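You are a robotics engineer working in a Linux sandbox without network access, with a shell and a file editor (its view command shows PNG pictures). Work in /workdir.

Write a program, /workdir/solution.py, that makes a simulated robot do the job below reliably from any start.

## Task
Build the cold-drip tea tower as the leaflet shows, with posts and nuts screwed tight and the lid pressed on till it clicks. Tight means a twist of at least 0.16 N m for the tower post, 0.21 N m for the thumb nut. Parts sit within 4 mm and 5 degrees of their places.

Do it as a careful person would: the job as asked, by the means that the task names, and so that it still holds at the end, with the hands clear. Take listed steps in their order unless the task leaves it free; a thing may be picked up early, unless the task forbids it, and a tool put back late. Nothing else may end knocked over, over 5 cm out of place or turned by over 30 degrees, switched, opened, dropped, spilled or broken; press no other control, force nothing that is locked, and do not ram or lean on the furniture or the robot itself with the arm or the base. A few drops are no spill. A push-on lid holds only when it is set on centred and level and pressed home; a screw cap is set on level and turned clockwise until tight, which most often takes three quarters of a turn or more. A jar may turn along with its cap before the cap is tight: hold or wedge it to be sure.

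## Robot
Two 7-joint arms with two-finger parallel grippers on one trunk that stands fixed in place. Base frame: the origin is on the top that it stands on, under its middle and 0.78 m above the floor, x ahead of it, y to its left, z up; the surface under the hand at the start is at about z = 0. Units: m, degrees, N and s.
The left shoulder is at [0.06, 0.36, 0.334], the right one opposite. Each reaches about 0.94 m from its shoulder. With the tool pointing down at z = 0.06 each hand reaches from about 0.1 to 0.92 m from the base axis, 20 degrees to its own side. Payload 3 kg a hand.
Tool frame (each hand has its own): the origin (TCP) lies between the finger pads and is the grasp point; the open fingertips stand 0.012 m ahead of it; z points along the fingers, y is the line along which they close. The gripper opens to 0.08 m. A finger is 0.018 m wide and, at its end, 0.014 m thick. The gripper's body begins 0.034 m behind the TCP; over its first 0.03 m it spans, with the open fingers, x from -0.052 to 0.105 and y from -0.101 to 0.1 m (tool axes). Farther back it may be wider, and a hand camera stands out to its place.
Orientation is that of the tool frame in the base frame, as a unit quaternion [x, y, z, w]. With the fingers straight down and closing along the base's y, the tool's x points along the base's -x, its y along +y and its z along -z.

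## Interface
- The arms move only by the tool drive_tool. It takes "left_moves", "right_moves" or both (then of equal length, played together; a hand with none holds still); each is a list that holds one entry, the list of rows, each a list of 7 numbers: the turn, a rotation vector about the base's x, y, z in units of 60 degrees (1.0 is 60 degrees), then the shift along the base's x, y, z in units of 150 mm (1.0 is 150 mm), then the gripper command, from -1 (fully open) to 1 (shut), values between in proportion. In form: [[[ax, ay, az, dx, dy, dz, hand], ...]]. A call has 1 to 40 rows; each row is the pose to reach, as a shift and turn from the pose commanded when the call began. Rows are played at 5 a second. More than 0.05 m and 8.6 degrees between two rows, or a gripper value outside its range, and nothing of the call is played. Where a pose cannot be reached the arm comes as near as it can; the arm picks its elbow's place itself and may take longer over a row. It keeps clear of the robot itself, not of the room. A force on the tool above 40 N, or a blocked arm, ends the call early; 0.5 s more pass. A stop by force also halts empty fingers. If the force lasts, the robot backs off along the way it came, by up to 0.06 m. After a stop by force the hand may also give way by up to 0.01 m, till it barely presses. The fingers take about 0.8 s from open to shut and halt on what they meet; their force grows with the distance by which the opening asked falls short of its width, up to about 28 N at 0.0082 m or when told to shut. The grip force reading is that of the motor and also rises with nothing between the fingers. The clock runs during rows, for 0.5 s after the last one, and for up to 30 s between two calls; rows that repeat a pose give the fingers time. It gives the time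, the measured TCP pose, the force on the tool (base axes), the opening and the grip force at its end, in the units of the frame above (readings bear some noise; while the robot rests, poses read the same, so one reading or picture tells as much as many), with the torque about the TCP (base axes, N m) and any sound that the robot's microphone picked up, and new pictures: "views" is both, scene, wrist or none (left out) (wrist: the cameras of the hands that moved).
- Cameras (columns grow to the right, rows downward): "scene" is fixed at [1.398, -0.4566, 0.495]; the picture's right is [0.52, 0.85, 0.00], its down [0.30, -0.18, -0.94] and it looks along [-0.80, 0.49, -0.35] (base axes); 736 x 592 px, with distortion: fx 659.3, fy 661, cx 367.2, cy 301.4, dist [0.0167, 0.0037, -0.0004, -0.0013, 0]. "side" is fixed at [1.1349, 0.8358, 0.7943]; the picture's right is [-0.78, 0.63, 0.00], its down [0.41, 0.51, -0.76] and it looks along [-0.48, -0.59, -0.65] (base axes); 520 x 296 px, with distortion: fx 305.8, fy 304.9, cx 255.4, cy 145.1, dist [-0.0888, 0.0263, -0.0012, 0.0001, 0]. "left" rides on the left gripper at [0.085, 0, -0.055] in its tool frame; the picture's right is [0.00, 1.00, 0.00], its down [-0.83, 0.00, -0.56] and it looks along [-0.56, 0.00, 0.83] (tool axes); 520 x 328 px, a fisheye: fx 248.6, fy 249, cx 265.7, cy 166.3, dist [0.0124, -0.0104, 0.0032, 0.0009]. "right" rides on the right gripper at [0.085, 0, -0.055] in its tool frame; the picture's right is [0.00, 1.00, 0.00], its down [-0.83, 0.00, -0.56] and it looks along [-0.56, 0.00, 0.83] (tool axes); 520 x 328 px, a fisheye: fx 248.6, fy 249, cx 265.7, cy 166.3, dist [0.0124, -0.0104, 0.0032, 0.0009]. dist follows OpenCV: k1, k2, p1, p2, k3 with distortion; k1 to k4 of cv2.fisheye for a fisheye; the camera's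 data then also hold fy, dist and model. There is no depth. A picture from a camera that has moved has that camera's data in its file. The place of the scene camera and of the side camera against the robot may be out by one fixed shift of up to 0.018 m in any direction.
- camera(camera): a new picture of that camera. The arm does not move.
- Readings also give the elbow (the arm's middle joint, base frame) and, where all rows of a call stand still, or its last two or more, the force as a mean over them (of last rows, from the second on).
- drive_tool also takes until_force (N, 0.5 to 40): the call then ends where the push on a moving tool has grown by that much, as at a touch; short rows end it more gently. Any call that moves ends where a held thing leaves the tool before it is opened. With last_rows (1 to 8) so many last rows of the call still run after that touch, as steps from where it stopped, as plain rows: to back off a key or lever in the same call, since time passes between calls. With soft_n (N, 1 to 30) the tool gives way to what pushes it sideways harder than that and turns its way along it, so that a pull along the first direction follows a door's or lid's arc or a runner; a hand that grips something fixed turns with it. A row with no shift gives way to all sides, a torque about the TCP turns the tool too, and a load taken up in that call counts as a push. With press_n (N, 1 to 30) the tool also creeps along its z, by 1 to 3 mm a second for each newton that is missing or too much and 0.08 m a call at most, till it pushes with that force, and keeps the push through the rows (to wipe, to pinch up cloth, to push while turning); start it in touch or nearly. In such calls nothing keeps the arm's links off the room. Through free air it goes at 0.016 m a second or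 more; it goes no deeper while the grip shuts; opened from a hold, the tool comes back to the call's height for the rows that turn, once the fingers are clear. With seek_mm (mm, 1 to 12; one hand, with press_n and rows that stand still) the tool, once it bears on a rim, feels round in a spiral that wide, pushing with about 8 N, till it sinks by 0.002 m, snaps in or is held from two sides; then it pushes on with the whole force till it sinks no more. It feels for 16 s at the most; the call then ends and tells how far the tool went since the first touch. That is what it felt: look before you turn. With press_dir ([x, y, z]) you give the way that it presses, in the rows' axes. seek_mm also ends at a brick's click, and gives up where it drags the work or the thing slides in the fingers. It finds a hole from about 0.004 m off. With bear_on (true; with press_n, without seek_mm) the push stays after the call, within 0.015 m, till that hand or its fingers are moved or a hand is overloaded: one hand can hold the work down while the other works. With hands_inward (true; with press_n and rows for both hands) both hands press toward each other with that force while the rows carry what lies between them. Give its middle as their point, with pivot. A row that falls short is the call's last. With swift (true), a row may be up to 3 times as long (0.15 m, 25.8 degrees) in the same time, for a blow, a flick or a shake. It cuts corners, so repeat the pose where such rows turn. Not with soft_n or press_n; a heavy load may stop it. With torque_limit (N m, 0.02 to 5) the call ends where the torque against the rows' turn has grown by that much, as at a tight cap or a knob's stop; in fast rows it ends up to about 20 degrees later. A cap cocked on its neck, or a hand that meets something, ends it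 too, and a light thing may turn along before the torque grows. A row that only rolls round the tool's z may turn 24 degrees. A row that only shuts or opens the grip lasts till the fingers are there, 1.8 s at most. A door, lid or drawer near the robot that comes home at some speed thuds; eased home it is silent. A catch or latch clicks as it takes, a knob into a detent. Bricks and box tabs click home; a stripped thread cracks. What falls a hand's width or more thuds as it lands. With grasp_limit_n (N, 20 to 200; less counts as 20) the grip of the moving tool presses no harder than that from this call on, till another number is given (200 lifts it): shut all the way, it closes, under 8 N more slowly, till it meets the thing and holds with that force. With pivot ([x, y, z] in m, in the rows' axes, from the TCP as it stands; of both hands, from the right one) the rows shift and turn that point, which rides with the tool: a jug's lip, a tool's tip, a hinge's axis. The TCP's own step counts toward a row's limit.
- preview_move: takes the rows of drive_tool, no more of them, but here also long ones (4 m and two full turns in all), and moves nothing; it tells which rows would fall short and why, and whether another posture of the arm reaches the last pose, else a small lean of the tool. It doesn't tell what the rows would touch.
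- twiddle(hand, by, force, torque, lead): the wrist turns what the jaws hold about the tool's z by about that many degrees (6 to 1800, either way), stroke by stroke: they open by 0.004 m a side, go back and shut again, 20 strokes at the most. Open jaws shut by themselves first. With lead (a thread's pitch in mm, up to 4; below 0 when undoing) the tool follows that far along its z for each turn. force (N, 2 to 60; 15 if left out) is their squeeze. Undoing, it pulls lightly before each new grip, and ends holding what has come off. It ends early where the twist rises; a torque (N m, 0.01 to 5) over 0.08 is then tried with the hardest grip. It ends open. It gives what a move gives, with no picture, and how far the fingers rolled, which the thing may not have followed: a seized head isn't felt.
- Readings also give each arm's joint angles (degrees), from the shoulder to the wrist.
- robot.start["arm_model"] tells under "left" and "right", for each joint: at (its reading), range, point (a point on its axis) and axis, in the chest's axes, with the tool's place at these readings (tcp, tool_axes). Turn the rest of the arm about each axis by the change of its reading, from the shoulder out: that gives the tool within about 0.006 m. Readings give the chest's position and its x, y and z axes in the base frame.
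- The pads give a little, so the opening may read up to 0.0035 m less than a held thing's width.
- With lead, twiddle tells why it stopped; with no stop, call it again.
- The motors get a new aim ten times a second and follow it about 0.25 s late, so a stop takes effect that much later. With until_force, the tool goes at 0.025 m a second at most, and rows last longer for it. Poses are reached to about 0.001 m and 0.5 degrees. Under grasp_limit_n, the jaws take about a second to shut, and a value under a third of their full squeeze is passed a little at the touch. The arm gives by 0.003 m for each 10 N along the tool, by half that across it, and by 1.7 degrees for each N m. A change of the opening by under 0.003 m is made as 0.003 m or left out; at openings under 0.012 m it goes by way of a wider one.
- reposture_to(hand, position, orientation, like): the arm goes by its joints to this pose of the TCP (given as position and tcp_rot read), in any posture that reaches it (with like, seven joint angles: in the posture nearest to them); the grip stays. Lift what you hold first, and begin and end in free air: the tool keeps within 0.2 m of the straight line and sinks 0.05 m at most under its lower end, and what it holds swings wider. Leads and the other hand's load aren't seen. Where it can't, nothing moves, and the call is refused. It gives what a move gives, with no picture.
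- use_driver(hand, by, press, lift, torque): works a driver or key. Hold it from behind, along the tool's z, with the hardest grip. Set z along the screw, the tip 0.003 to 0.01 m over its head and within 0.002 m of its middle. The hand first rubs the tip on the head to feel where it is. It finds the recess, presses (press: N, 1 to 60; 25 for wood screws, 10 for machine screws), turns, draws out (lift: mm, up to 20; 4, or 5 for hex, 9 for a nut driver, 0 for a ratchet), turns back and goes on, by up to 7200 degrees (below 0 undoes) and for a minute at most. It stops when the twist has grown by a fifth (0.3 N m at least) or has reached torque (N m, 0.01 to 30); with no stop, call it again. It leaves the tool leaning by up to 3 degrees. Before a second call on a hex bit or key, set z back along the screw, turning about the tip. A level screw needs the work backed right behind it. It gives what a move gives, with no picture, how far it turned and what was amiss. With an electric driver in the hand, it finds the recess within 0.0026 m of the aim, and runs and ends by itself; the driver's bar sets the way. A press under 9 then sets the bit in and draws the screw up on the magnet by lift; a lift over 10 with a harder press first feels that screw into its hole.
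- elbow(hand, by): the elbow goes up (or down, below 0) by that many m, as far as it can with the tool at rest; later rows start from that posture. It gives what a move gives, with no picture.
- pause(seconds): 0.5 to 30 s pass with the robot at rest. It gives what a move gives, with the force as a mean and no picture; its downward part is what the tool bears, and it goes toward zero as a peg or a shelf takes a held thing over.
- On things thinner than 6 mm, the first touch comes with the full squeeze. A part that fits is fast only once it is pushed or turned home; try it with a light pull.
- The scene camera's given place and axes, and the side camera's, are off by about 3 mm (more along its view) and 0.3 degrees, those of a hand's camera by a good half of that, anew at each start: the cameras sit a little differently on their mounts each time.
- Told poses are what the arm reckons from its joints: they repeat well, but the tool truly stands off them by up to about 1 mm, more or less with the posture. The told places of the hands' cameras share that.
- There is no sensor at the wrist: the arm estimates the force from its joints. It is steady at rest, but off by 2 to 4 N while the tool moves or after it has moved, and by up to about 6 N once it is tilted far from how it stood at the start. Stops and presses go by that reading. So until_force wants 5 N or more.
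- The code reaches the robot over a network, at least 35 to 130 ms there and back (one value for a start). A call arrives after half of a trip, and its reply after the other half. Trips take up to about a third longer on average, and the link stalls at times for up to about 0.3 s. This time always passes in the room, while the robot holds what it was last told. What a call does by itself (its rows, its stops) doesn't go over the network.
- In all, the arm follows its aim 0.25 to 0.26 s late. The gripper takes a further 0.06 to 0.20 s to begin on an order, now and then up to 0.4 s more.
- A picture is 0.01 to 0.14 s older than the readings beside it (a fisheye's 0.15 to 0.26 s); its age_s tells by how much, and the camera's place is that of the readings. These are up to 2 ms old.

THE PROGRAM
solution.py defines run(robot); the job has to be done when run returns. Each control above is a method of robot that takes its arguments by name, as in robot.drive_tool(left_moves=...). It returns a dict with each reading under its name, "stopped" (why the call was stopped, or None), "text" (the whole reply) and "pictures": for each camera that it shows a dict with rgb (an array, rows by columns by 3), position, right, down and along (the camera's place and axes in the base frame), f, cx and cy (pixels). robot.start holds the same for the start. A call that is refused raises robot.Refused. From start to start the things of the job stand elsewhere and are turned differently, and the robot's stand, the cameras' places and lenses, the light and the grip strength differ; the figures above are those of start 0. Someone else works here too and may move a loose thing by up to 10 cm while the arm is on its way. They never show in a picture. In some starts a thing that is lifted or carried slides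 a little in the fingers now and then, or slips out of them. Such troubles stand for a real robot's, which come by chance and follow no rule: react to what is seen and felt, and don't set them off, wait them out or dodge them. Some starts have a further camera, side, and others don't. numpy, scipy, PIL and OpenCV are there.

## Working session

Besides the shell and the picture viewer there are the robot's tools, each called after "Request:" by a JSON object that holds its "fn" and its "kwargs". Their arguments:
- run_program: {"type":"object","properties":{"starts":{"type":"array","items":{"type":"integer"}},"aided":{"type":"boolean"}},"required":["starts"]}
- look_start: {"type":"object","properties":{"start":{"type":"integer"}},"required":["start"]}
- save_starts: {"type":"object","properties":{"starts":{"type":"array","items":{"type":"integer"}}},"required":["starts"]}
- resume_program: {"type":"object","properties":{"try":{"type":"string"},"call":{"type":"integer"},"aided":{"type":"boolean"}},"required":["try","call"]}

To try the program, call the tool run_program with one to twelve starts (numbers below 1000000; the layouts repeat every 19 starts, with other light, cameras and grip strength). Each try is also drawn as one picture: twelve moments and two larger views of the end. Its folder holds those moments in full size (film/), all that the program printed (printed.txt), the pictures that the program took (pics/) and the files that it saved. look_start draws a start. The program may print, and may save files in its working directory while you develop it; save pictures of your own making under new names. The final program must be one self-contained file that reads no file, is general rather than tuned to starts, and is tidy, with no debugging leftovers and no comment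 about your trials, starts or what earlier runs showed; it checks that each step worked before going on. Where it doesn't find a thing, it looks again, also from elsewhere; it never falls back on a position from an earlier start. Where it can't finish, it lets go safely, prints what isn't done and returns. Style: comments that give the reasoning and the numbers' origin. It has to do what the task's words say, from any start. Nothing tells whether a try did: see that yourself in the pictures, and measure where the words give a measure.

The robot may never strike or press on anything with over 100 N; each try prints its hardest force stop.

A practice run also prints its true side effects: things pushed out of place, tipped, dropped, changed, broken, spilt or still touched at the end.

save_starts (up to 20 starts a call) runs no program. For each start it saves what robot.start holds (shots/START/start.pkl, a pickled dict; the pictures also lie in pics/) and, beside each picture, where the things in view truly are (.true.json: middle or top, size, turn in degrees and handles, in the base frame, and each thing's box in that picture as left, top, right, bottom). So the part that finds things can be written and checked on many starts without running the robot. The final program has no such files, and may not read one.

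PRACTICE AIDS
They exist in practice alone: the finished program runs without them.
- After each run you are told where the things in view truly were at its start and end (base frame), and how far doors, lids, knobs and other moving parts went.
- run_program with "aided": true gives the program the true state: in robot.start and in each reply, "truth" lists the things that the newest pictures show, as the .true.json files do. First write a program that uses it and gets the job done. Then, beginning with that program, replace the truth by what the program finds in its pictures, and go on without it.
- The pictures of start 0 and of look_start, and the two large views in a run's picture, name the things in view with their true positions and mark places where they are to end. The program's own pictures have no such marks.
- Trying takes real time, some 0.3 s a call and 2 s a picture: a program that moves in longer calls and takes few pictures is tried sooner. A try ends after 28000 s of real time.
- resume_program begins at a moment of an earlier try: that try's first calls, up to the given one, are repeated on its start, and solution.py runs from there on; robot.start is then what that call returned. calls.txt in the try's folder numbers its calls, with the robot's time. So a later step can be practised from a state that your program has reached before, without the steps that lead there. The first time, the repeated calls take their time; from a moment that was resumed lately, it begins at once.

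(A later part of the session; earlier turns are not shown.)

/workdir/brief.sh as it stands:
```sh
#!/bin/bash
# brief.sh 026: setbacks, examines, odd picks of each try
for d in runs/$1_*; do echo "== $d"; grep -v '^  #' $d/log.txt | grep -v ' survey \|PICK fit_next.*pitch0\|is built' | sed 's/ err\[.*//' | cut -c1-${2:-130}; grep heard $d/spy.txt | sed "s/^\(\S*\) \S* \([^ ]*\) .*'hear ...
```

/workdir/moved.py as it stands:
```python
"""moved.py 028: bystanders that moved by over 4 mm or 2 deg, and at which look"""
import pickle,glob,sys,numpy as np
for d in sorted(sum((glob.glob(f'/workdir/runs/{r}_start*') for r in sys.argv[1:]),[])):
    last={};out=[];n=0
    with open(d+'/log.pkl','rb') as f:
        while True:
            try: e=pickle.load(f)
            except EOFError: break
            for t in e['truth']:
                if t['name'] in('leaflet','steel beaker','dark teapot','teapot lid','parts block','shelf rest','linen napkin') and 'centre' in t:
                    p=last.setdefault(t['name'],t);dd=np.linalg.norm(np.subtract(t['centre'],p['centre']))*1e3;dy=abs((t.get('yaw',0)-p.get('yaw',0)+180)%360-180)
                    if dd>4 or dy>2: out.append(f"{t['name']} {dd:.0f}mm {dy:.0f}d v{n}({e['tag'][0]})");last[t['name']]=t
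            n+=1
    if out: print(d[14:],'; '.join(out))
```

Request:
{"fn": "run_program", "kwargs": {"starts": [80,84,77,87,88,89,92,94], "aided": true}}

```text
start 80: the program ran to its end; ended at 1781 s after 872 calls; force stops 0; side effects: none; picture: runs/029_start80/film.png
truly, at the start (base frame, m): tower base middle [0.672, 0.114, 0.017], turned 93.0 degrees; pale shelf middle [0.686, 0.283, 0.012], turned -175.0 degrees; dark shelf middle [0.623, 0.441, 0.017], turned -70.0 degrees; tea carafe middle [0.559, 0.015, 0.031], turned -84.0 degrees; steel funnel middle [0.795, -0.374, 0.014], turned 140.0 degrees; leaf chamber middle [0.708, -0.184, 0.027], turned -43.0 degrees; filter stone middle [0.782, 0.02, 0.019], turned 1.0 degrees; drip spreader middle [0.768, -0.083, 0.009], turned 147.0 degrees; water tank middle [0.518, -0.138, 0.036], turned 90.0 degrees; tower post middle [0.62, -0.31, 0.115], turned 90.0 degrees; thumb nut middle [0.849, -0.114, 0.008], turned -166.0 degrees; tower post middle [0.62, -0.255, 0.115], turned 90.0 degrees; thumb nut middle [0.806, 0.144, 0.008], turned -87.0 degrees; tank lid middle [0.78, -0.237, 0.016], turned -139.0 degrees; parts block middle [0.62, -0.2, 0.017], turned 90.0 degrees; teapot lid middle [0.397, 0.181, 0.116], turned 150.0 degrees
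truly, at the end (base frame, m): tower base middle [0.665, 0.11, 0.017], turned 94.0 degrees; pale shelf middle [0.666, 0.11, 0.121], turned -86.0 degrees; dark shelf middle [0.664, 0.109, 0.221], turned -86.0 degrees; tea carafe middle [0.666, 0.109, 0.046], turned 32.0 degrees; steel funnel middle [0.666, 0.11, 0.075], turned -142.0 degrees; leaf chamber middle [0.666, 0.111, 0.141], turned 76.0 degrees; filter stone middle [0.667, 0.11, 0.15], turned -57.0 degrees; drip spreader middle [0.666, 0.111, 0.179], turned 137.0 degrees; water tank middle [0.665, 0.11, 0.253], turned -82.0 degrees; tower post middle [0.67, 0.03, 0.131], turned 116.0 degrees; thumb nut middle [0.67, 0.03, 0.235], turned 59.0 degrees; tower post middle [0.66, 0.189, 0.131], turned -2.0 degrees; thumb nut middle [0.66, 0.189, 0.235], turned -89.0 degrees; tank lid middle [0.665, 0.11, 0.315], turned -73.0 degrees; tasting bowl middle [0.44, 0.54, 0.015], turned 90.0 degrees
real 2634 s 217 seen_in tower base m0.76/0.44 d[-0.1 -0.8  0.9] T0.0 err[-0.7 -0.7  0.9] trueT0 
  #871 v217 seen_in tank lid m0.64/0.24 d[-0.1  0.2  0.8] T0.5 err[-0.7 -0.5 -0.7] trueT0 
The tea tower is built.

start 84: the program ran to its end; ended at 1760 s after 820 calls; force stops 0; side effects: none; picture: runs/029_start84/film.png
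truly, at the start (base frame, m): tower base middle [0.495, 0.066, 0.017], turned -100.0 degrees; pale shelf middle [0.556, 0.396, 0.018], turned 99.0 degrees; dark shelf middle [0.441, 0.415, 0.018], turned -98.0 degrees; tea carafe middle [0.635, 0.081, 0.031], turned -154.0 degrees; steel funnel middle [0.581, -0.147, 0.014], turned 88.0 degrees; leaf chamber middle [0.563, -0.354, 0.036], turned 29.0 degrees; filter stone middle [0.613, -0.246, 0.019], turned 91.0 degrees; drip spreader middle [0.688, -0.063, 0.009], turned -59.0 degrees; water tank middle [0.361, -0.115, 0.03], turned 90.0 degrees; tower post middle [0.47, -0.31, 0.115], turned 90.0 degrees; thumb nut middle [0.663, 0.216, 0.008], turned -173.0 degrees; tower post middle [0.47, -0.255, 0.115], turned 90.0 degrees; thumb nut middle [0.436, 0.223, 0.008], turned 23.0 degrees; tank lid middle [0.668, -0.343, 0.016], turned 167.0 degrees; linen napkin middle [0.594, -0.552, 0.016], its own corners [[0.579, -0.573, 0.001], [0.607, -0.482, 0.001], [0.553, -0.459, 0.024], [0.545, -0.682, 0.002]], 30% lying open; parts block middle [0.47, -0.2, 0.017], turned 90.0 degrees
truly, at the end (base frame, m): tower base middle [0.485, 0.073, 0.017], turned -105.0 degrees; pale shelf middle [0.485, 0.074, 0.121], turned 75.0 degrees; dark shelf middle [0.485, 0.073, 0.221], turned 75.0 degrees; tea carafe middle [0.485, 0.073, 0.046], turned 56.0 degrees; steel funnel middle [0.486, 0.073, 0.075], turned -28.0 degrees; leaf chamber middle [0.486, 0.074, 0.141], turned -13.0 degrees; filter stone middle [0.486, 0.074, 0.15], turned -179.0 degrees; drip spreader middle [0.486, 0.075, 0.179], turned -158.0 degrees; water tank middle [0.372, -0.11, 0.029], turned 90.0 degrees; tower post middle [0.506, 0.15, 0.131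], turned 37.0 degrees; thumb nut middle [0.619, -0.053, 0.013], turned -99.0 degrees; tower post middle [0.464, -0.004, 0.131], turned -71.0 degrees; thumb nut middle [0.464, -0.004, 0.235], turned -23.0 degrees; tank lid middle [0.668, -0.343, 0.016], turned 167.0 degrees; tasting bowl middle [0.29, 0.54, 0.015], turned 90.0 degrees
real 2576 s ; beake 0; block 91; bowl 75; bowl 68; bowl 67; lid 56; tank 49 T90; nut 50 T91
Setback: no hand can get the thumb nut to its place.
Not done: fit the thumb nut, fit the water tank, fit the tank lid.

start 77: the program ran to its end; ended at 1439 s after 746 calls; force stops 0; side effects: none; picture: runs/029_start77/film.png
truly, at the start (base frame, m): tower base middle [0.507, 0.082, 0.017], turned 91.0 degrees; pale shelf middle [0.625, 0.354, 0.018], turned -91.0 degrees; dark shelf middle [0.473, 0.312, 0.014], turned 60.0 degrees; tea carafe middle [0.654, -0.069, 0.031], turned -161.0 degrees; steel funnel middle [0.565, -0.21, 0.014], turned 129.0 degrees; leaf chamber middle [0.47, -0.185, 0.048], turned 90.0 degrees; filter stone middle [0.606, -0.368, 0.019], turned -63.0 degrees; drip spreader middle [0.481, -0.445, 0.009], turned -84.0 degrees; water tank middle [0.574, -0.073, 0.029], turned 95.0 degrees; tower post middle [0.47, -0.31, 0.115], turned 90.0 degrees; thumb nut middle [0.625, 0.036, 0.008], turned 25.0 degrees; tower post middle [0.47, -0.255, 0.115], turned 90.0 degrees; thumb nut middle [0.711, -0.005, 0.008], turned -70.0 degrees; tank lid middle [0.68, -0.189, 0.016], turned 46.0 degrees; linen napkin middle [0.594, -0.552, 0.016], its own corners [[0.579, -0.573, 0.001], [0.607, -0.482, 0.001], [0.553, -0.459, 0.024], [0.545, -0.682, 0.002]], 30% lying open; shelf rest middle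 [0.55, 0.37, 0.006], turned 90.0 degrees
truly, at the end (base frame, m): tower base middle [0.503, 0.082, 0.017], turned 91.0 degrees; pale shelf middle [0.503, 0.081, 0.121], turned -89.0 degrees; dark shelf middle [0.503, 0.082, 0.221], turned -89.0 degrees; tea carafe middle [0.503, 0.081, 0.046], turned -67.0 degrees; steel funnel middle [0.503, 0.082, 0.075], turned 176.0 degrees; leaf chamber middle [0.503, 0.082, 0.141], turned 72.0 degrees; filter stone middle [0.503, 0.081, 0.15], turned -74.0 degrees; drip spreader middle [0.503, 0.082, 0.179], turned -2.0 degrees; water tank middle [0.503, 0.082, 0.253], turned -157.0 degrees; tower post middle [0.502, 0.162, 0.131], turned 45.0 degrees; thumb nut middle [0.502, 0.162, 0.235], turned -49.0 degrees; tower post middle [0.504, 0.002, 0.131], turned 64.0 degrees; thumb nut middle [0.504, 0.002, 0.235], turned 12.0 degrees; tank lid middle [0.503, 0.082, 0.313], turned -154.0 degrees; tasting bowl middle [0.29, 0.54, 0.015], turned 90.0 degrees; leaflet middle [0.263, -0.356, 0.133], turned 101.0 degrees
real 2150 s 4 v181 seen_in tower base m0.72/0.40 d[0.3 0.4 0.4] T0.0 err[-0.3  0.8  0.4] trueT0 
  #744 v181 seen_in tank lid m0.70/0.23 d[-1.1  0.8 -1.4] T0.7 err[-1.2  1.6 -1.5] trueT0 
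The tea tower is built.

start 87: the program ran to its end; ended at 1453 s after 752 calls; force stops 0; side effects: none; picture: runs/029_start87/film.png
truly, at the start (base frame, m): tower base middle [0.528, 0.136, 0.017], turned 84.0 degrees; pale shelf middle [0.629, 0.423, 0.017], turned -106.0 degrees; dark shelf middle [0.494, 0.489, 0.014], turned -79.0 degrees; tea carafe middle [0.597, -0.104, 0.031], turned 109.0 degrees; steel funnel middle [0.553, -0.224, 0.014], turned 107.0 degrees; leaf chamber middle [0.445, -0.187, 0.048], turned 92.0 degrees; filter stone middle [0.625, -0.367, 0.019], turned 147.0 degrees; drip spreader middle [0.661, -0.244, 0.009], turned 127.0 degrees; water tank middle [0.393, 0.006, 0.052], turned -173.0 degrees; tower post middle [0.448, -0.312, 0.115], turned 92.0 degrees; thumb nut middle [0.527, -0.134, 0.008], turned -79.0 degrees; tower post middle [0.447, -0.257, 0.115], turned 92.0 degrees; thumb nut middle [0.658, 0.217, 0.008], turned 131.0 degrees; tank lid middle [0.654, 0.001, 0.016], turned 45.0 degrees; linen napkin middle [0.594, -0.552, 0.016], its own corners [[0.579, -0.573, 0.001], [0.607, -0.482, 0.001], [0.553, -0.459, 0.024], [0.545, -0.682, 0.002]], 30% lying open; shelf rest middle [0.55, 0.37, 0.006], turned 90.0 degrees
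truly, at the end (base frame, m): tower base middle [0.542, 0.112, 0.017], turned 65.0 degrees; pale shelf middle [0.542, 0.112, 0.121], turned -115.0 degrees; dark shelf middle [0.542, 0.112, 0.221], turned 65.0 degrees; tea carafe middle [0.543, 0.112, 0.046], turned 13.0 degrees; steel funnel middle [0.542, 0.112, 0.075], turned -27.0 degrees; leaf chamber middle [0.543, 0.111, 0.141], turned -50.0 degrees; filter stone middle [0.542, 0.112, 0.15], turned 174.0 degrees; drip spreader middle [0.543, 0.112, 0.179], turned -3.0 degrees; water tank middle [0.543, 0.111, 0.253], turned 137.0 degrees; tower post middle [0.576, 0.184, 0.131], turned 175.0 degrees; thumb nut middle [0.509, 0.039, 0.235], turned 53.0 degrees; tower post middle [0.509, 0.039, 0.131], turned -146.0 degrees; thumb nut middle [0.576, 0.184, 0.235], turned -178.0 degrees; tank lid middle [0.543, 0.111, 0.313], turned 73.0 degrees; tasting bowl middle [0.29, 0.54, 0.015], turned 90.0 degrees
real 2135 s 1 v182 seen_in tower base m0.74/0.38 d[ 0.5  0.5 -0.2] T0.0 err[-0.  -0.5 -0.2] trueT0 
  #751 v182 seen_in tank lid m0.73/0.17 d[0.2 0.  0.2] T0.7 err[-0.6  0.3 -0.5] trueT0 
The tea tower is built.

start 88: the program ran to its end; ended at 1656 s after 826 calls; force stops 0; side effects: none; picture: runs/029_start88/film.png
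truly, at the start (base frame, m): tower base middle [0.605, 0.116, 0.017], turned 92.0 degrees; pale shelf middle [0.638, 0.372, 0.018], turned 99.0 degrees; dark shelf middle [0.549, 0.358, 0.018], turned 99.0 degrees; tea carafe middle [0.378, -0.017, 0.031], turned 58.0 degrees; steel funnel middle [0.676, -0.318, 0.014], turned 124.0 degrees; leaf chamber middle [0.611, -0.35, 0.027], turned 64.0 degrees; filter stone middle [0.454, -0.432, 0.019], turned 87.0 degrees; drip spreader middle [0.706, -0.198, 0.009], turned -111.0 degrees; water tank middle [0.638, -0.108, 0.033], turned 133.0 degrees; tower post middle [0.498, -0.311, 0.115], turned 83.0 degrees; thumb nut middle [0.736, -0.022, 0.008], turned 33.0 degrees; tower post middle [0.504, -0.256, 0.115], turned 83.0 degrees; thumb nut middle [0.732, 0.368, 0.008], turned 48.0 degrees; tank lid middle [0.711, -0.101, 0.016], turned 174.0 degrees; parts block middle [0.51, -0.201, 0.017], turned 83.0 degrees; leaflet middle [0.309, -0.324, 0.133], turned 88.0 degrees
truly, at the end (base frame, m): tower base middle [0.6, 0.117, 0.017], turned 90.0 degrees; pale shelf middle [0.6, 0.117, 0.121], turned 90.0 degrees; dark shelf middle [0.6, 0.116, 0.221], turned 90.0 degrees; tea carafe middle [0.6, 0.117, 0.046], turned 74.0 degrees; steel funnel middle [0.6, 0.118, 0.075], turned 121.0 degrees; leaf chamber middle [0.601, 0.118, 0.141], turned 43.0 degrees; filter stone middle [0.6, 0.118, 0.15], turned -46.0 degrees; drip spreader middle [0.6, 0.119, 0.179], turned -127.0 degrees; water tank middle [0.6, 0.117, 0.253], turned 169.0 degrees; tower post middle [0.6, 0.197, 0.131], turned 8.0 degrees; thumb nut middle [0.6, 0.197, 0.235], turned 19.0 degrees; tower post middle [0.6, 0.037, 0.131], turned 139.0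 degrees; thumb nut middle [0.6, 0.037, 0.235], turned 172.0 degrees; tank lid middle [0.6, 0.117, 0.315], turned 8.0 degrees; tasting bowl middle [0.34, 0.54, 0.015], turned 90.0 degrees
real 2439 s 218 seen_in tower base m0.70/0.41 d[-0.   0.5  0.8] T0.0 err[-0.  -0.   0.8] trueT0 
  #825 v218 seen_in tank lid m0.68/0.27 d[-0.2  0.4  0.7] T0.4 err[-0.4  0.3 -1. ] trueT0 
The tea tower is built.

start 89: the program ran to its end; ended at 1834 s after 887 calls; force stops 0; side effects: none; picture: runs/029_start89/film.png
truly, at the start (base frame, m): tower base middle [0.662, 0.253, 0.017], turned -101.0 degrees; pale shelf middle [0.701, 0.563, 0.018], turned -77.0 degrees; dark shelf middle [0.587, 0.511, 0.016], turned -93.0 degrees; tea carafe middle [0.788, 0.02, 0.031], turned 125.0 degrees; steel funnel middle [0.761, -0.09, 0.014], turned 125.0 degrees; leaf chamber middle [0.608, -0.294, 0.036], turned -81.0 degrees; filter stone middle [0.732, -0.212, 0.019], turned 48.0 degrees; drip spreader middle [0.521, 0.11, 0.009], turned 32.0 degrees; water tank middle [0.641, 0.023, 0.06], turned 90.0 degrees; tower post middle [0.64, -0.192, 0.115], turned 90.0 degrees; thumb nut middle [0.636, 0.104, 0.008], turned 169.0 degrees; tower post middle [0.64, -0.137, 0.115], turned 90.0 degrees; thumb nut middle [0.777, 0.134, 0.008], turned -149.0 degrees; tank lid middle [0.81, -0.207, 0.016], turned 173.0 degrees; teapot lid middle [0.397, 0.281, 0.116], turned 150.0 degrees; dark teapot middle [0.4, 0.28, 0.053], turned 150.0 degrees
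truly, at the end (base frame, m): tower base middle [0.663, 0.253, 0.017], turned -102.0 degrees; pale shelf middle [0.663, 0.253, 0.121], turned -102.0 degrees; dark shelf middle [0.663, 0.253, 0.221], turned 78.0 degrees; tea carafe middle [0.663, 0.252, 0.046], turned 51.0 degrees; steel funnel middle [0.664, 0.253, 0.075], turned 57.0 degrees; leaf chamber middle [0.663, 0.253, 0.141], turned 133.0 degrees; filter stone middle [0.663, 0.252, 0.15], turned -175.0 degrees; drip spreader middle [0.663, 0.253, 0.179], turned -6.0 degrees; water tank middle [0.664, 0.253, 0.253], turned 160.0 degrees; tower post middle [0.646, 0.175, 0.131], turned -157.0 degrees; thumb nut middle [0.646, 0.175, 0.235], turned -161.0 degrees; tower post middle [0.68, 0.331, 0.131], turned 130.0 degrees; thumb nut middle [0.68, 0.331, 0.235], turned -119.0 degrees; tank lid middle [0.664, 0.253, 0.313], turned 136.0 degrees; tasting bowl middle [0.44, 0.64, 0.015], turned 90.0 degrees; tasting bowl middle [0.3, 0.55, 0.015], turned 90.0 degrees
real 2950 s 6 v219 seen_in tower base m0.74/0.39 d[-0.2 -0.2  0.5] T0.1 err[0.3 1.  0.5] trueT0 
  #886 v219 seen_in tank lid m0.70/0.22 d[ 0.4  0.1 -0.3] T0.6 err[-0.1  1.1 -0.3] trueT0 
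The tea tower is built.

start 92: the program ran to its end; ended at 1720 s after 918 calls; force stops 0; side effects: none; picture: runs/029_start92/film.png
truly, at the start (base frame, m): tower base middle [0.665, 0.016, 0.017], turned 93.0 degrees; pale shelf middle [0.791, 0.222, 0.015], turned 89.0 degrees; dark shelf middle [0.595, 0.385, 0.012], turned -92.0 degrees; tea carafe middle [0.71, -0.15, 0.031], turned 93.0 degrees; steel funnel middle [0.714, -0.279, 0.014], turned 99.0 degrees; leaf chamber middle [0.792, -0.024, 0.036], turned 90.0 degrees; filter stone middle [0.704, -0.354, 0.019], turned 78.0 degrees; drip spreader middle [0.833, -0.256, 0.009], turned -60.0 degrees; water tank middle [0.475, -0.061, 0.052], turned -168.0 degrees; tower post middle [0.591, -0.385, 0.115], turned 83.0 degrees; thumb nut middle [0.646, 0.182, 0.008], turned -102.0 degrees; tower post middle [0.597, -0.33, 0.115], turned 83.0 degrees; thumb nut middle [0.85, 0.169, 0.008], turned -96.0 degrees; tank lid middle [0.817, -0.161, 0.016], turned 2.0 degrees; teapot lid middle [0.397, 0.132, 0.116], turned 150.0 degrees; dark teapot middle [0.4, 0.13, 0.053], turned 150.0 degrees
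truly, at the end (base frame, m): tower base middle [0.667, 0.016, 0.017], turned 90.0 degrees; pale shelf middle [0.667, 0.016, 0.121], turned 90.0 degrees; dark shelf middle [0.667, 0.015, 0.221], turned 90.0 degrees; tea carafe middle [0.667, 0.016, 0.046], turned 45.0 degrees; steel funnel middle [0.668, 0.017, 0.075], turned -154.0 degrees; leaf chamber middle [0.667, 0.017, 0.141], turned -49.0 degrees; filter stone middle [0.667, 0.017, 0.15], turned -177.0 degrees; drip spreader middle [0.667, 0.017, 0.179], turned 85.0 degrees; water tank middle [0.667, 0.016, 0.253], turned 117.0 degrees; tower post middle [0.667, -0.064, 0.131], turned 142.0 degrees; thumb nut middle [0.666, 0.096, 0.235], turned -79.0 degrees; tower post middle [0.666, 0.096, 0.131], turned 107.0 degrees; thumb nut middle [0.667, -0.064, 0.235], turned 48.0 degrees; tank lid middle [0.667, 0.016, 0.313], turned 91.0 degrees; tasting bowl middle [0.44, 0.49, 0.015], turned 90.0 degrees; leaflet middle [0.43, -0.36, 0.133], turned 90.0 degrees
real 2610 s 7 v231 seen_in tower base m0.73/0.40 d[-0.3 -0.  -0.8] T0.1 err[-0.9 -0.  -0.8] trueT0 
  #917 v231 seen_in tank lid m0.68/0.20 d[0.2 0.3 0.1] T1.4 err[-0.1  0.  -1.2] trueT0 
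The tea tower is built.

start 94: the program ran to its end; ended at 1511 s after 767 calls; force stops 0; side effects: none; picture: runs/029_start94/film.png
truly, at the start (base frame, m): tower base middle [0.565, 0.045, 0.017], turned 92.0 degrees; pale shelf middle [0.677, 0.287, 0.016], turned 62.0 degrees; dark shelf middle [0.516, 0.304, 0.015], turned -68.0 degrees; tea carafe middle [0.627, -0.117, 0.031], turned -81.0 degrees; steel funnel middle [0.635, -0.29, 0.014], turned -81.0 degrees; leaf chamber middle [0.438, -0.061, 0.036], turned -178.0 degrees; filter stone middle [0.641, -0.438, 0.019], turned 19.0 degrees; drip spreader middle [0.745, -0.341, 0.009], turned 73.0 degrees; water tank middle [0.639, -0.221, 0.03], turned -99.0 degrees; tower post middle [0.493, -0.367, 0.115], turned 83.0 degrees; thumb nut middle [0.745, 0.105, 0.008], turned 147.0 degrees; tower post middle [0.499, -0.312, 0.115], turned 83.0 degrees; thumb nut middle [0.746, 0.038, 0.008], turned -136.0 degrees; tank lid middle [0.738, -0.156, 0.016], turned 71.0 degrees; leaflet middle [0.28, -0.363, 0.133], turned 85.0 degrees; teapot lid middle [0.297, 0.132, 0.116], turned 150.0 degrees
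truly, at the end (base frame, m): tower base middle [0.559, 0.04, 0.017], turned 88.0 degrees; pale shelf middle [0.558, 0.04, 0.121], turned 88.0 degrees; dark shelf middle [0.558, 0.04, 0.221], turned -92.0 degrees; tea carafe middle [0.559, 0.041, 0.046], turned -176.0 degrees; steel funnel middle [0.558, 0.04, 0.075], turned -38.0 degrees; leaf chamber middle [0.558, 0.04, 0.141], turned -67.0 degrees; filter stone middle [0.56, 0.04, 0.15], turned 156.0 degrees; drip spreader middle [0.557, 0.041, 0.179], turned 51.0 degrees; water tank middle [0.559, 0.041, 0.253], turned 67.0 degrees; tower post middle [0.562, 0.12, 0.131], turned -120.0 degrees; thumb nut middle [0.562, 0.12, 0.235], turned 127.0 degrees; tower post middle [0.556, -0.04, 0.131], turned -162.0 degrees; thumb nut middle [0.556, -0.04, 0.235], turned -56.0 degrees; tank lid middle [0.559, 0.041, 0.315], turned -69.0 degrees; tasting bowl middle [0.34, 0.49, 0.015], turned 90.0 degrees; leaflet middle [0.28, -0.363, 0.133], turned 85.0 degrees
real 2313 s 6 v188 seen_in tower base m0.68/0.38 d[ 0.  -0.1  0.4] T0.0 err[-0.9  0.3  0.4] trueT0 
  #766 v188 seen_in tank lid m0.66/0.21 d[0.3 0.5 1.1] T0.9 err[-0.5 -0.2 -1. ] trueT0 
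The tea tower is built.
```

```bash
cd /workdir && ./brief.sh 029 | grep -v 'PICK\|snap' | cut -c1-220; python3 moved.py 029
```

```text
== runs/029_start77
#59 EXAMINE water tank [ 0.573 -0.072  0.03 ] T92 m0.36 -> T90 m0.62 (T55 m0.15)
== runs/029_start80
#60 EXAMINE leaf chamber [0.451 0.524 0.036] T0 m0.31 -> T55 m0.24 (T17 m0.16)
#69 EXAMINE leaf chamber [ 0.708 -0.183  0.027] T45 m0.65 -> T46 m0.74 (T134 m0.35)
#77 EXAMINE water tank [ 0.517 -0.137  0.036] T67 m0.58 -> T67 m0.72 (T119 m0.34)
== runs/029_start84
#59 EXAMINE water tank [ 0.36  -0.114  0.03 ] T90 m0.45 -> T90 m0.67 (T38 m0.19)
Setback: the drip spreader has slipped out of the right hand.
#468 EXAMINE drip spreader [ 0.673 -0.05   0.009] T0 m0.84 -> T0 m0.83 (T173 m0.57)
#477 EXAMINE water tank [ 0.372 -0.109  0.029] T89 m0.47 -> T90 m0.63 (T55 m0.27)
Setback: the thumb nut has slipped out of the right hand.
#710 EXAMINE thumb nut [ 0.623 -0.051  0.008] T0 m0.35 -> T91 m0.48 (T34 m0.26)
#720 EXAMINE water tank [ 0.372 -0.109  0.028] T91 m0.26 -> T90 m0.64 (T37 m0.18)
Setback: no hand can get the thumb nut to its place.
#762 EXAMINE thumb nut [ 0.624 -0.052  0.008] T0 m0.31 -> T91 m0.50 (T32 m0.34)
#772 EXAMINE water tank [ 0.372 -0.109  0.028] T91 m0.33 -> T90 m0.61 (T56 m0.21)
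Setback: no hand can get the thumb nut to its place.
#816 EXAMINE thumb nut [ 0.623 -0.052  0.008] T0 m0.34 -> T91 m0.50 (T35 m0.29)
Setback: no hand can get the thumb nut to its place.
Not done: fit the thumb nut, fit the water tank, fit the tank lid.
#668 take_posture<travel<carry_to<set_down thud
== runs/029_start87
Setback: no hand can get the tank lid to its place.
== runs/029_start88
#58 EXAMINE leaf chamber [0.399 0.389 0.036] T0 m0.25 -> T55 m0.20 (T88 m0.11)
#67 EXAMINE leaf chamber [ 0.647 -0.106  0.031] T34 m0.26 -> T73 m0.30 (T111 m0.18)
#75 EXAMINE water tank [ 0.639 -0.106  0.033] T75 m0.41 -> T75 m0.67 (T109 m0.30)
#112 EXAMINE leaf chamber [0.358 0.533 0.036] T0 m0.30 -> T53 m0.26 (T20 m0.18)
#122 EXAMINE leaf chamber [ 0.611 -0.349  0.025] T89 m0.53 -> T90 m0.69 (T53 m0.29)
== runs/029_start89
Setback: the thumb nut has slipped out of the left hand.
#190 EXAMINE thumb nut [0.777 0.135 0.007] T0 m0.73 -> T0 m0.84 (T180 m0.55)
== runs/029_start92
Setback: the left hand met something beside the dark shelf.
Setback: the tank lid has slipped out of the right hand.
#885 EXAMINE tank lid [ 0.705 -0.402  0.016] T0 m0.72 -> T1 m0.76 (T177 m0.32)
#846 take_posture<travel<carry_to<set_down thud
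== runs/029_start94
#60 EXAMINE water tank [ 0.639 -0.221  0.03 ] T85 m0.55 -> T90 m0.75 (T54 m0.21)
029_start84 leaflet 10mm 2d v32(pick); leaflet 17mm 1d v76(pick)
```

```bash
cd /workdir && cat src/e_reach.py && cat dev.py && cat mock.py && head -c 600 t5.py t6.py t7.py t9.py t11.py why.py
```

```text
# ---------------------------------------------------------------- reach and clearance

class Linkage:
    """One arm's joints, worked on stacks of poses, with balls that enclose its links."""
    BENT = 36       # the elbow is straight at 27 degrees, where the arm is hard to steer

    def __init__(self, model, chest):
        self.rest = np.array(model["at"])
        self.low, self.high = np.transpose(model["range"])
        self.low[3] = self.BENT
        self.points = apply(chest, model["point"])
        self.axes = unit(np.array(model["axis"]) @ chest[:3, :3].T)
        self.tool = chest @ frame(model["tcp"], model["tool_axes"])
        self.shoulder = self.points[0]
        _, _, upper, elbow, wrist, _, flange = self.points
        hinge, along_fore, across = self.axes[3:6]
        along_fore = along_fore * np.sign(along_fore @ (wrist - elbow))     # the arms mirror each other
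        along_upper, along_tool = unit(upper - self.shoulder), self.tool[:3, 2]
        inward = -across * np.sign(across[1] * self.shoulder[1])    # the wrist's motor stands out this way
        balls = [(2, upper - d * along_upper, 0.063) for d in (0.04, 0.10, 0.16, 0.22)]
        balls += [(2, elbow + d * hinge, 0.058) for d in (-0.06, 0, 0.06)]
        balls += [(4, wrist - d * along_fore + side * inward, radius) for d, side, radius in (
            (0.33, 0, 0.06), (0.28, 0, 0.06), (0.22, 0, 0.057), (0.18, 0.05, 0.045), (0.14, 0.08, 0.035),
            (0.10, 0.087, 0.035), (0.06, 0.093, 0.035), (0, 0.082, 0.054), (0, 0.04, 0.054), (0, -0.005, 0.054))]
        balls += [(5, flange - d * along_tool, 0.049) for d in (0.06, 0.10, 0.145)]
        balls += [(5, (wrist + flange - 0.107 * along_tool) / 2, 0.05)]
        self.links, self.centres, self.radii = map(np.array, zip(*balls))

    def motions(self, joints):
        """How each of the seven links has moved from its rest, for each row of joint angles."""
        motions = [np.eye(4)]
        for point, axis, angles in zip(self.points, self.axes, (joints - self.rest).T):
            step = np.tile(np.eye(4), (len(joints), 1, 1))
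            step[:, :3, :3] = Rotation.from_rotvec(angles[:, None] * axis, degrees=True).as_matrix()
            step[:, :3, 3] = point - step[:, :3, :3] @ point
            motions.append(motions[-1] @ step)
        return np.stack(motions[1:], 1)

    def tools(self, joints):
        return self.motions(joints)[:, -1] @ self.tool

    def balls(self, joints):
        motions = self.motions(joints)[:, self.links]
        return np.einsum("nbij,bj->nbi", motions[..., :3, :3], self.centres) + motions[..., :3, 3]

    def follow(self, joints, poses, free=np.ones(7), rounds=12):
        """The nearest joint angles for the poses, and their least distance from a limit (-1: out of reach)."""
        joints = np.broadcast_to(joints, (len(poses), 7)).astype(float)
        lever = 0.3     # weighs turns against shifts
        for _ in range(rounds):
            motions = self.motions(joints)
            tools = motions[:, -1] @ self.tool
            axes = np.einsum("nbij,bj->nbi", motions[..., :3, :3], self.axes)
            points = np.einsum("nbij,bj->nbi", motions[..., :3, :3], self.points) + motions[..., :3, 3]
            rates = np.dstack([np.cross(axes, tools[:, None, :3, 3] - points), lever * axes]) * free[:, None]
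            askew = Rotation.from_matrix(poses[:, :3, :3] @ tools[:, :3, :3].swapaxes(1, 2)).as_rotvec()
            miss = np.hstack([poses[:, :3, 3] - tools[:, :3, 3], lever * askew])
            step = np.degrees(rates @ np.linalg.solve(rates.swapaxes(1, 2) @ rates + 1e-4 * np.eye(6),
                                                      miss[..., None]))[..., 0]
            joints += step / np.maximum(np.abs(step).max(1, keepdims=True) / 25, 1)
            joints = np.clip(joints, self.low, self.high)
        spare = np.minimum(joints - self.low, self.high - joints).min(1)
        return joints, np.where(np.linalg.norm(miss, axis=1) < 0.001, spare, -1)

    def solve(self, poses, seeds):
        """Like follow, from elbow-up postures that seeds give: the third joint, which stays, the fifth and sixth."""
        out = poses[:, :3, 3] - 0.2 * poses[:, :3, 2] - self.shoulder
        joints = np.tile([0.0, 30, 0, 100, 0, 0, 0], (len(poses), 1))
        joints[:, [2, 4, 5]] = seeds
        joints[:, 0] = heading(out.T) * self.axes[0, 2] - 0.7 * joints[:, 2]
        askew = inverse(self.tools(joints)) @ poses
        roll = heading((askew[:, 0, 0] + askew[:, 1, 1], askew[:, 1, 0] - askew[:, 0, 1]))
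        middle = (self.low[6] + self.high[6]) / 2
        joints[:, 6] = (roll * (self.axes[6] @ self.tool[:3, 2]) - middle + 180) % 360 - 180 + middle
        return self.follow(joints, poses, free=np.array([1, 1, 0, 1, 1, 1, 1]), rounds=16)


class Obstacles:
    """The table and a cloud of points that the arm has to keep off."""
    FAR = 0.05      # gaps wider than this are all the same

    def __init__(self, things):
        self.points = np.concatenate([np.zeros((1, 3)), *(thing.cloud() for thing in things)])
        self.tree = cKDTree(self.points)

    def gaps(self, points, radii=0.0):
        """For each row of points or balls, the narrowest gap to the cloud or the table."""
        distances = self.tree.query(points, distance_upper_bound=self.FAR + np.max(radii))[0]
        return np.minimum((np.minimum(distances, points[..., 2]) - radii).min(-1), self.FAR)

    def hand_gaps(self, tools, opening):
        """For each tool pose, the gaps at the fingers and at the hand's body."""
        low, high = (np.array(side, np.float32) for side in list(zip(*hand_boxes(opening)))[:2])
        corners = np.array([lattice(*zip(a, b)) for a, b in zip(low, high)])
        gaps = np.empty((len(tools), len(low)))
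        for gap, tool in zip(gaps, tools):
            local = apply(inverse(tool), self.points).astype(np.float32)
            local = local[((local > low.min(0) - self.FAR) & (local < high.max(0) + self.FAR)).all(1), None]
            outside = np.maximum(np.maximum(low - local, local - high), 0)
            gap[:] = np.sqrt(np.einsum("pbk,pbk->pb", outside, outside).min(0, initial=self.FAR ** 2))
            gap[:] = np.minimum(gap, apply(tool, corners)[..., 2].min(1))
        return np.stack([gaps[:, :FINGER_BOXES].min(1), gaps[:, FINGER_BOXES:].min(1)], 1)
"""offline helpers: from dev import *"""
import os;os.environ["OMP_NUM_THREADS"]=os.environ["OPENBLAS_NUM_THREADS"]="1"
import glob,pickle,json,time
for f in sorted(glob.glob('/workdir/src/*.py')): exec(compile(open(f).read(),f,'exec'))
from grid import grid,gam
np.set_printoptions(precision=4,suppress=True,linewidth=170)
SH={s.name:s for s in list(globals().values()) if isinstance(s,Shape)}
def tool_of(st,h):
    T=np.eye(4);T[:3,:3]=Rotation.from_quat(st[h+'_tcp_rot']).as_matrix();T[:3,3]=st[h+'_position'];return T
def true_thing(t):
    s=SH[t['name']];return Thing(s,shift(*t['centre'])@turn(t['yaw']*EZ)@shift(0,0,-t['size'][2]/2))
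def load_survey(d):
    L=pickle.load(open(d+'/survey.pkl','rb'));M={'left':np.eye(4),'right':np.eye(4)}
    V=[View(st['pictures'][h],tool_of(st,h),st[h+'_grip_width'],M[h]) for st in L for h in M if h in st['pictures']]
    T={(t['name'],tuple(np.round(t['centre'],2))):t for st in L for t in st['truth'] if 'centre' in t}
    return V,list(T.values())
def draw(v,things,k=3,crop=True,screens=(),pad=12):
    im=cv2.resize(gam(v.image.clip(0,255))[...,::-1],None,fx=k,fy=k,interpolation=cv2.INTER_CUBIC)
    if not things: return im
    u=(v.project(v.outline(things,screens)[0])+.5)*k-.5
    for p in np.round(u).astype(int): im[p[1]:p[1]+1+(k>2.5),p[0]:p[0]+1+(k>2.5)]=(255,0,255)
    if crop and len(u):
        a=np.maximum(u.min(0).astype(int)-int(pad*k),0);b=u.max(0).astype(int)+int(pad*k);im=im[a[1]:b[1],a[0]:b[0]]
    return im
def tiles(ims,cols,size,out='/workdir/v/a.png'):
    grid([cv2.resize(i,None,fx=size/max(i.shape[:2]),fy=size/max(i.shape[:2]),interpolation=cv2.INTER_AREA) for i in ims],cols,out)
def report(found,T):
    o=[]
    for th in found:
        c=[t for t in T if th.name in t['name']]
        t=min(c,key=lambda t:np.linalg.norm(t['centre']-th.middle)) if c else None
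        e='?' if t is None else ','.join('%d'%round(x) for x in (th.middle-t['centre'])*1000)+(' T%d/%d'%(tilt_of(th.pose),t['tilt']) if max(t['tilt'],tilt_of(th.pose))>1 else '')
        o.append(f"{th.name.split()[-1][:4]} {th.match*100:.0f} [{e}]")
    return '; '.join(o)
def load_log(d):
    out=[];M={}
    with open('/workdir/runs/'+d+'/log.pkl','rb') as f:
        while True:
            try: e=pickle.load(f)
            except EOFError: break
            M.setdefault(e['side'],np.eye(4))[:]=e['mount']
            p=dict(e['pic'],rgb=cv2.imdecode(e['pic']['rgb'],1));v=View(p,e['tool'],e['opening'],M[e['side']],next((Thing(SH[n],q) for n,q,k in e['things'] if k=='load'),None))
            v.n=len(out);v.side,v.tag,v.truth,v.opening=e['side'],e['tag'],[t for t in e['truth'] if 'centre' in t],e['opening']
            v.things=[Thing(SH[n],p) for n,p,_ in e['things']];v.load=None;v.tower=[]
            for t,(_,_,k) in zip(v.things,e['things']):
                if k=='load': v.load=t;v.load_then=copy(t)
                if k=='tower': v.tower.append(t)
            out.append(v)
    return out
def offline(runs,call):
    """Builder on a Mock robot as it stood at that call (arms at their start poses)"""
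    import mock
    src=open('/workdir/devhook.py').read();g=dict(globals());exec(src[src.index('def restore'):src.index('def _truth_err')],g)
    return g['restore'](mock.Mock(int(runs[0].split('start')[1])%19),runs,call)
def surveys(d):
    V=[v for v in load_log(d) if 'overview' in v.tag];out=[[]]
    for v in V:
        if out[-1] and (v.n>out[-1][-1].n+1 or (v.side=='right' and out[-1][-1].side=='left')): out.append([])
        out[-1].append(v)
    return out
"""kinematic dry run with true poses: python mock.py [layouts]"""
import sys,dev
from dev import *
from vis0 import truth,shot
class Mock:
    class Refused(Exception): pass
    def __init__(s,n):
        s.start=shot(n);s.st=dict(s.start);ch=frame(s.st['chest position'],s.st['chest axes'])
        s.L={h:Linkage(s.start['arm_model'][h],ch) for h in('left','right')};s.t=0;s.calls=s.pics=0;s.width=.02;s.notes=[]
    def put(s,h,q):
        T=s.L[h].tools(q[None])[0];s.st.update({h+'_position':T[:3,3],h+'_tcp_rot':Rotation.from_matrix(T[:3,:3]).as_quat(),h+'_joint angles':q,'stopped':None});s.calls+=1;return dict(s.st)
    def drive_tool(s,views=None,**kw):
        h='left' if 'left_moves' in kw else 'right';rows=np.array(kw[h+'_moves'][0]);T=tool_of(s.st,h);q=np.array(s.st[h+'_joint angles'])
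        d=np.diff(np.vstack([np.zeros(7),rows]),axis=0)
        assert len(rows)<=40 and np.abs(rows[:,6]).max()<=1 and np.linalg.norm(d[:,3:6],axis=1).max()*.15<.05
        R=Rotation.from_rotvec(np.vstack([np.zeros(3),rows[:,:3]*60]),degrees=True);assert np.degrees((R[1:]*R[:-1].inv()).magnitude()).max()<24
        for r in rows:
            q,m=s.L[h].follow(q,(shift(*r[3:6]*.15)@turn(r[:3]*60,T[:3,3])@T)[None],rounds=5);q=q[0]
            if m[0]<0: s.notes.append('SHORT:'+sys._getframe(3).f_code.co_name)
        w=(1-rows[-1,6])*.04;s.st[h+'_grip_width']=w if w>.005 else s.width+.001*(s.calls%2);s.t+=.5+.2*len(rows);s.pics+=bool(views)
        return s.put(h,q)
    def reposture_to(s,hand,like,**kw): s.t+=2.5;return s.put(hand,np.array(like))
def things_of(n):
    f=f'v/things{n}.pkl'
    if os.path.exists(f): return [Thing(SH[a],p) for a,p in pickle.load(open(f,'rb'))]
    out=[]
    for t in truth(n):
        if 'leaflet' in t['name']: out.append(Thing(LEAFLET,shift(*t['centre'][:2])@turn((t['yaw']-90)*EZ)@shift(.021)@resting(LEAFLET,60,[0])[0]))
        elif t['name']=='teapot lid': out+=[Thing(TEAPOT,shift(*t['centre'][:2])@turn(150*EZ)),Thing(BEAKER,shift(t['centre'][0]-.075,t['centre'][1]-.22))]
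        elif t['name'] in SH and SH[t['name']] in KIT+[BASE]:
            out.append(true_thing(t))
            if t['tilt']>30: out[-1].pose[2,3]=0
    a,b=sorted([t for t in out if t.shape is POST],key=lambda t:t.pose[1,3])
    return out+[Thing(BLOCK,shift(*a.pose[:2,3])@turn(heading(b.middle-a.middle)*EZ)@shift(.11))]
def go(n):
    r=Mock(n);N=r.notes;t0=time.time()
    class B(Builder):
        def survey(s,places):
            if s.surveys: raise RuntimeError('resurvey')
            s.surveys=1;T=things_of(n);s.loose=[t for t in T if t.shape is not BASE];s.tower=[t for t in T if t.shape is BASE]
            s.chart=c=Chart([],*IN_REACH);c.table=(c.ground[...,0]<.8).astype(np.uint8);c.bare=c.table>0
        def locate(s,*a,**k): pass
        measure_hold=locate
        def free_hands(s): raise RuntimeError('setback')
        def pick(s,part,plan):
            r.width=plan.grip.width;p=round(180-tilt_of(plan.grip.pose))
            if p or plan.cost>8: N.append(f"{part.name.split()[-1]}:{plan.arm.side[0]}{p}/{plan.cost:.0f}")
            Builder.pick(s,part,plan)
        def relay(s,part,*a): N.append('RELAY '+part.name);Builder.relay(s,part,*a)
    Arm.look=lambda s:s.drive([s.tool],views='wrist')
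    def grip(s,w,sq=0): r.width=w;s.set_fingers(0)
    Arm.grip=grip
    try: B(r).build(())
    except (Failed,RuntimeError) as e:
        import traceback;N.append('FAILED '+str(e)+' '+'>'.join(f.name for f in traceback.extract_tb(e.__traceback__)[2:]))
        tb=e.__traceback__
        while tb.tb_next: tb=tb.tb_next
        L=tb.tb_frame.f_locals
        if 'least_rise' in L: L['self'].robot=None;pickle.dump(dict(side=L['self'].side,joints=L['self'].joints,tool=L['self'].tool,opening=L['self'].opening,load=L['self'].load and L['self'].load.name,hold=L['self'].hold,stance=tuple(L['stance']),points=L['obstacles'].points,least=L['least_rise']),open(f'v/route{n}.pkl','wb'))
    return f"{n} t{r.t:.0f} calls {r.calls} pics {r.pics} cpu {time.time()-t0:.0f} "+' '.join(dict.fromkeys(N))
if __name__=='__main__':
    from multiprocessing import Pool
    cv2.setNumThreads(1)
    for r in Pool(2).imap(go,[int(a) for a in sys.argv[1:]] or range(19)): print(r,flush=True)
==> t5.py <==
from dev import *
for run,call in(('028_start65',60),('028_start61',79)):
    b=offline([run],call);f=scenery(b.chart);b.loose=f+[t for t in b.loose if t.shape not in(LEAFLET,TEAPOT,BEAKER)]
    tank=[t for t in b.loose if t.shape is TANK][0];p=f[0].pose
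    for d in ((0,0),(.006,0),(0,.006),(.006,.006)):
        f[0].pose=shift(*d)@p;O=b.obstacles()
        print(run,d,[[round(float(cost_of(a.stance(b.grasps(tank,g),O,g.gape))),1) for g in GRIPS[TANK]] for a in b.arms])

==> t6.py <==
import re,glob,collections,numpy as np
d=collections.defaultdict(list);st=[]
for f in sorted(glob.glob('runs/02[267]_start*/log.txt')):
    L=open(f).read().split('\n')
    for a,b in zip(L,L[1:]):
        ma,mb=(re.match(r'  #\d+ v\d+ pick (.*) m([-\d.]+)/',x) for x in(a,b))
        if ma and mb: d[ma[1]].append((float(ma[2]),2*float(mb[2])-float(ma[2])))
    s=[l for l in L if 'hold filter' in l]
    if s: st.append(re.search(r'm[\d.]+',s[-1])[0][2:]+'/'+''.join(re.search(r'm([\d.]+)',l)[1][1:] for l in L if 'seen_in filter' in l or 'inspect filter' in l))
for k,v in d.items(): v=np.sort(v,0
==> t7.py <==
"""relative placing error at the seat's entry for variants of the tower fit"""
from dev import *
import glob,collections
from multiprocessing import Pool
def job(d):
    V=load_log(d);out=[]
    for i,v in enumerate(V):
        if v.tag[0]=='check_load' and 'fit_next' in v.tag and V[i-1].tag[0]!='check_load' and i+1<len(V) and V[i+1].load and v.load.shape is DARK_SHELF:
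            part=v.load;hold=inverse(V[i+1].tool)@V[i+1].load.pose;part.pose=v.tool@hold
            views=[u for u in V[i-2:i] if u.tag[0]=='carry_to' and part.shape in SHELVES]+[v]
            for u in views: u.load=part
    
==> t9.py <==
from dev import *
S=pickle.load(open('v/surveys.pkl','rb'))
def true_leaflet(t): return Thing(LEAFLET,shift(*t['centre'][:2])@turn((t['yaw']-90)*EZ)@shift(.021)@resting(LEAFLET,60,[0])[0])
def errs(things,T):
    g={t.shape:t for t in things};L=true_leaflet(T['leaflet'])
    return (np.abs(g[LEAFLET].cloud()-L.cloud()).max()*1e3,np.linalg.norm(g[TEAPOT].middle[:2]-T['teapot lid']['centre'][:2])*1e3,
      -1 if 'steel beaker' not in T else np.linalg.norm(g[BEAKER].middle[:2]-T['steel beaker']['centre'][:2])*1e3 if BEAKER in g else 999,(heading(g[TEAPOT].pose[:3,0])-150+90)%180-90,sum(t.shape i
==> t11.py <==
from t9 import *
from multiprocessing import Pool
def hull(c,z,p):
    total=weights=1e-9
    for image,weight in c.layers(z):
        image=cv2.GaussianBlur(image,(0,0),1.5);red,green,blue=np.moveaxis(image,2,0);seen=c.bare&(weight>0)
        if seen.sum()<100: continue
        brown,bright=(i/np.median(i[seen]) for i in (red-blue,green));w=weight**p*(weight>0)
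        total=total+w*np.clip(1.5-2*brown,0,1)*np.clip(2.3-bright,0,1);weights=weights+w
    return total/(weights+.3)*c.table
def job(k):
    n,E,th,T=S[k];c=Chart(views_of(E),*IN_REACH);out=[]
    h=hull(c,.06,.3)
    for im in (c.bl
==> why.py <==
"""why.py layout step : where plans fail"""
from mock import *
def state(n,k):
    b=Builder(Mock(n));T=things_of(n);b.loose=[t for t in T if t.shape is not BASE];b.tower=[t for t in T if t.shape is BASE]
    b.chart=c=Chart([],*IN_REACH);c.table=(c.ground[...,0]<.8).astype(np.uint8);c.bare=c.table>0
    for i,(shape,under,x,z,*rest) in enumerate(STEPS):
        seat=Seat(next(p for p in b.tower if p.shape is under),shift(x,0,z),*rest)
        if i==k: return b,[t for t in b.loose if t.shape is shape],seat
        p=next(t for t in b.loose if t.shape is shape);b.loose.remove(p);p.pose=goal_of(
```

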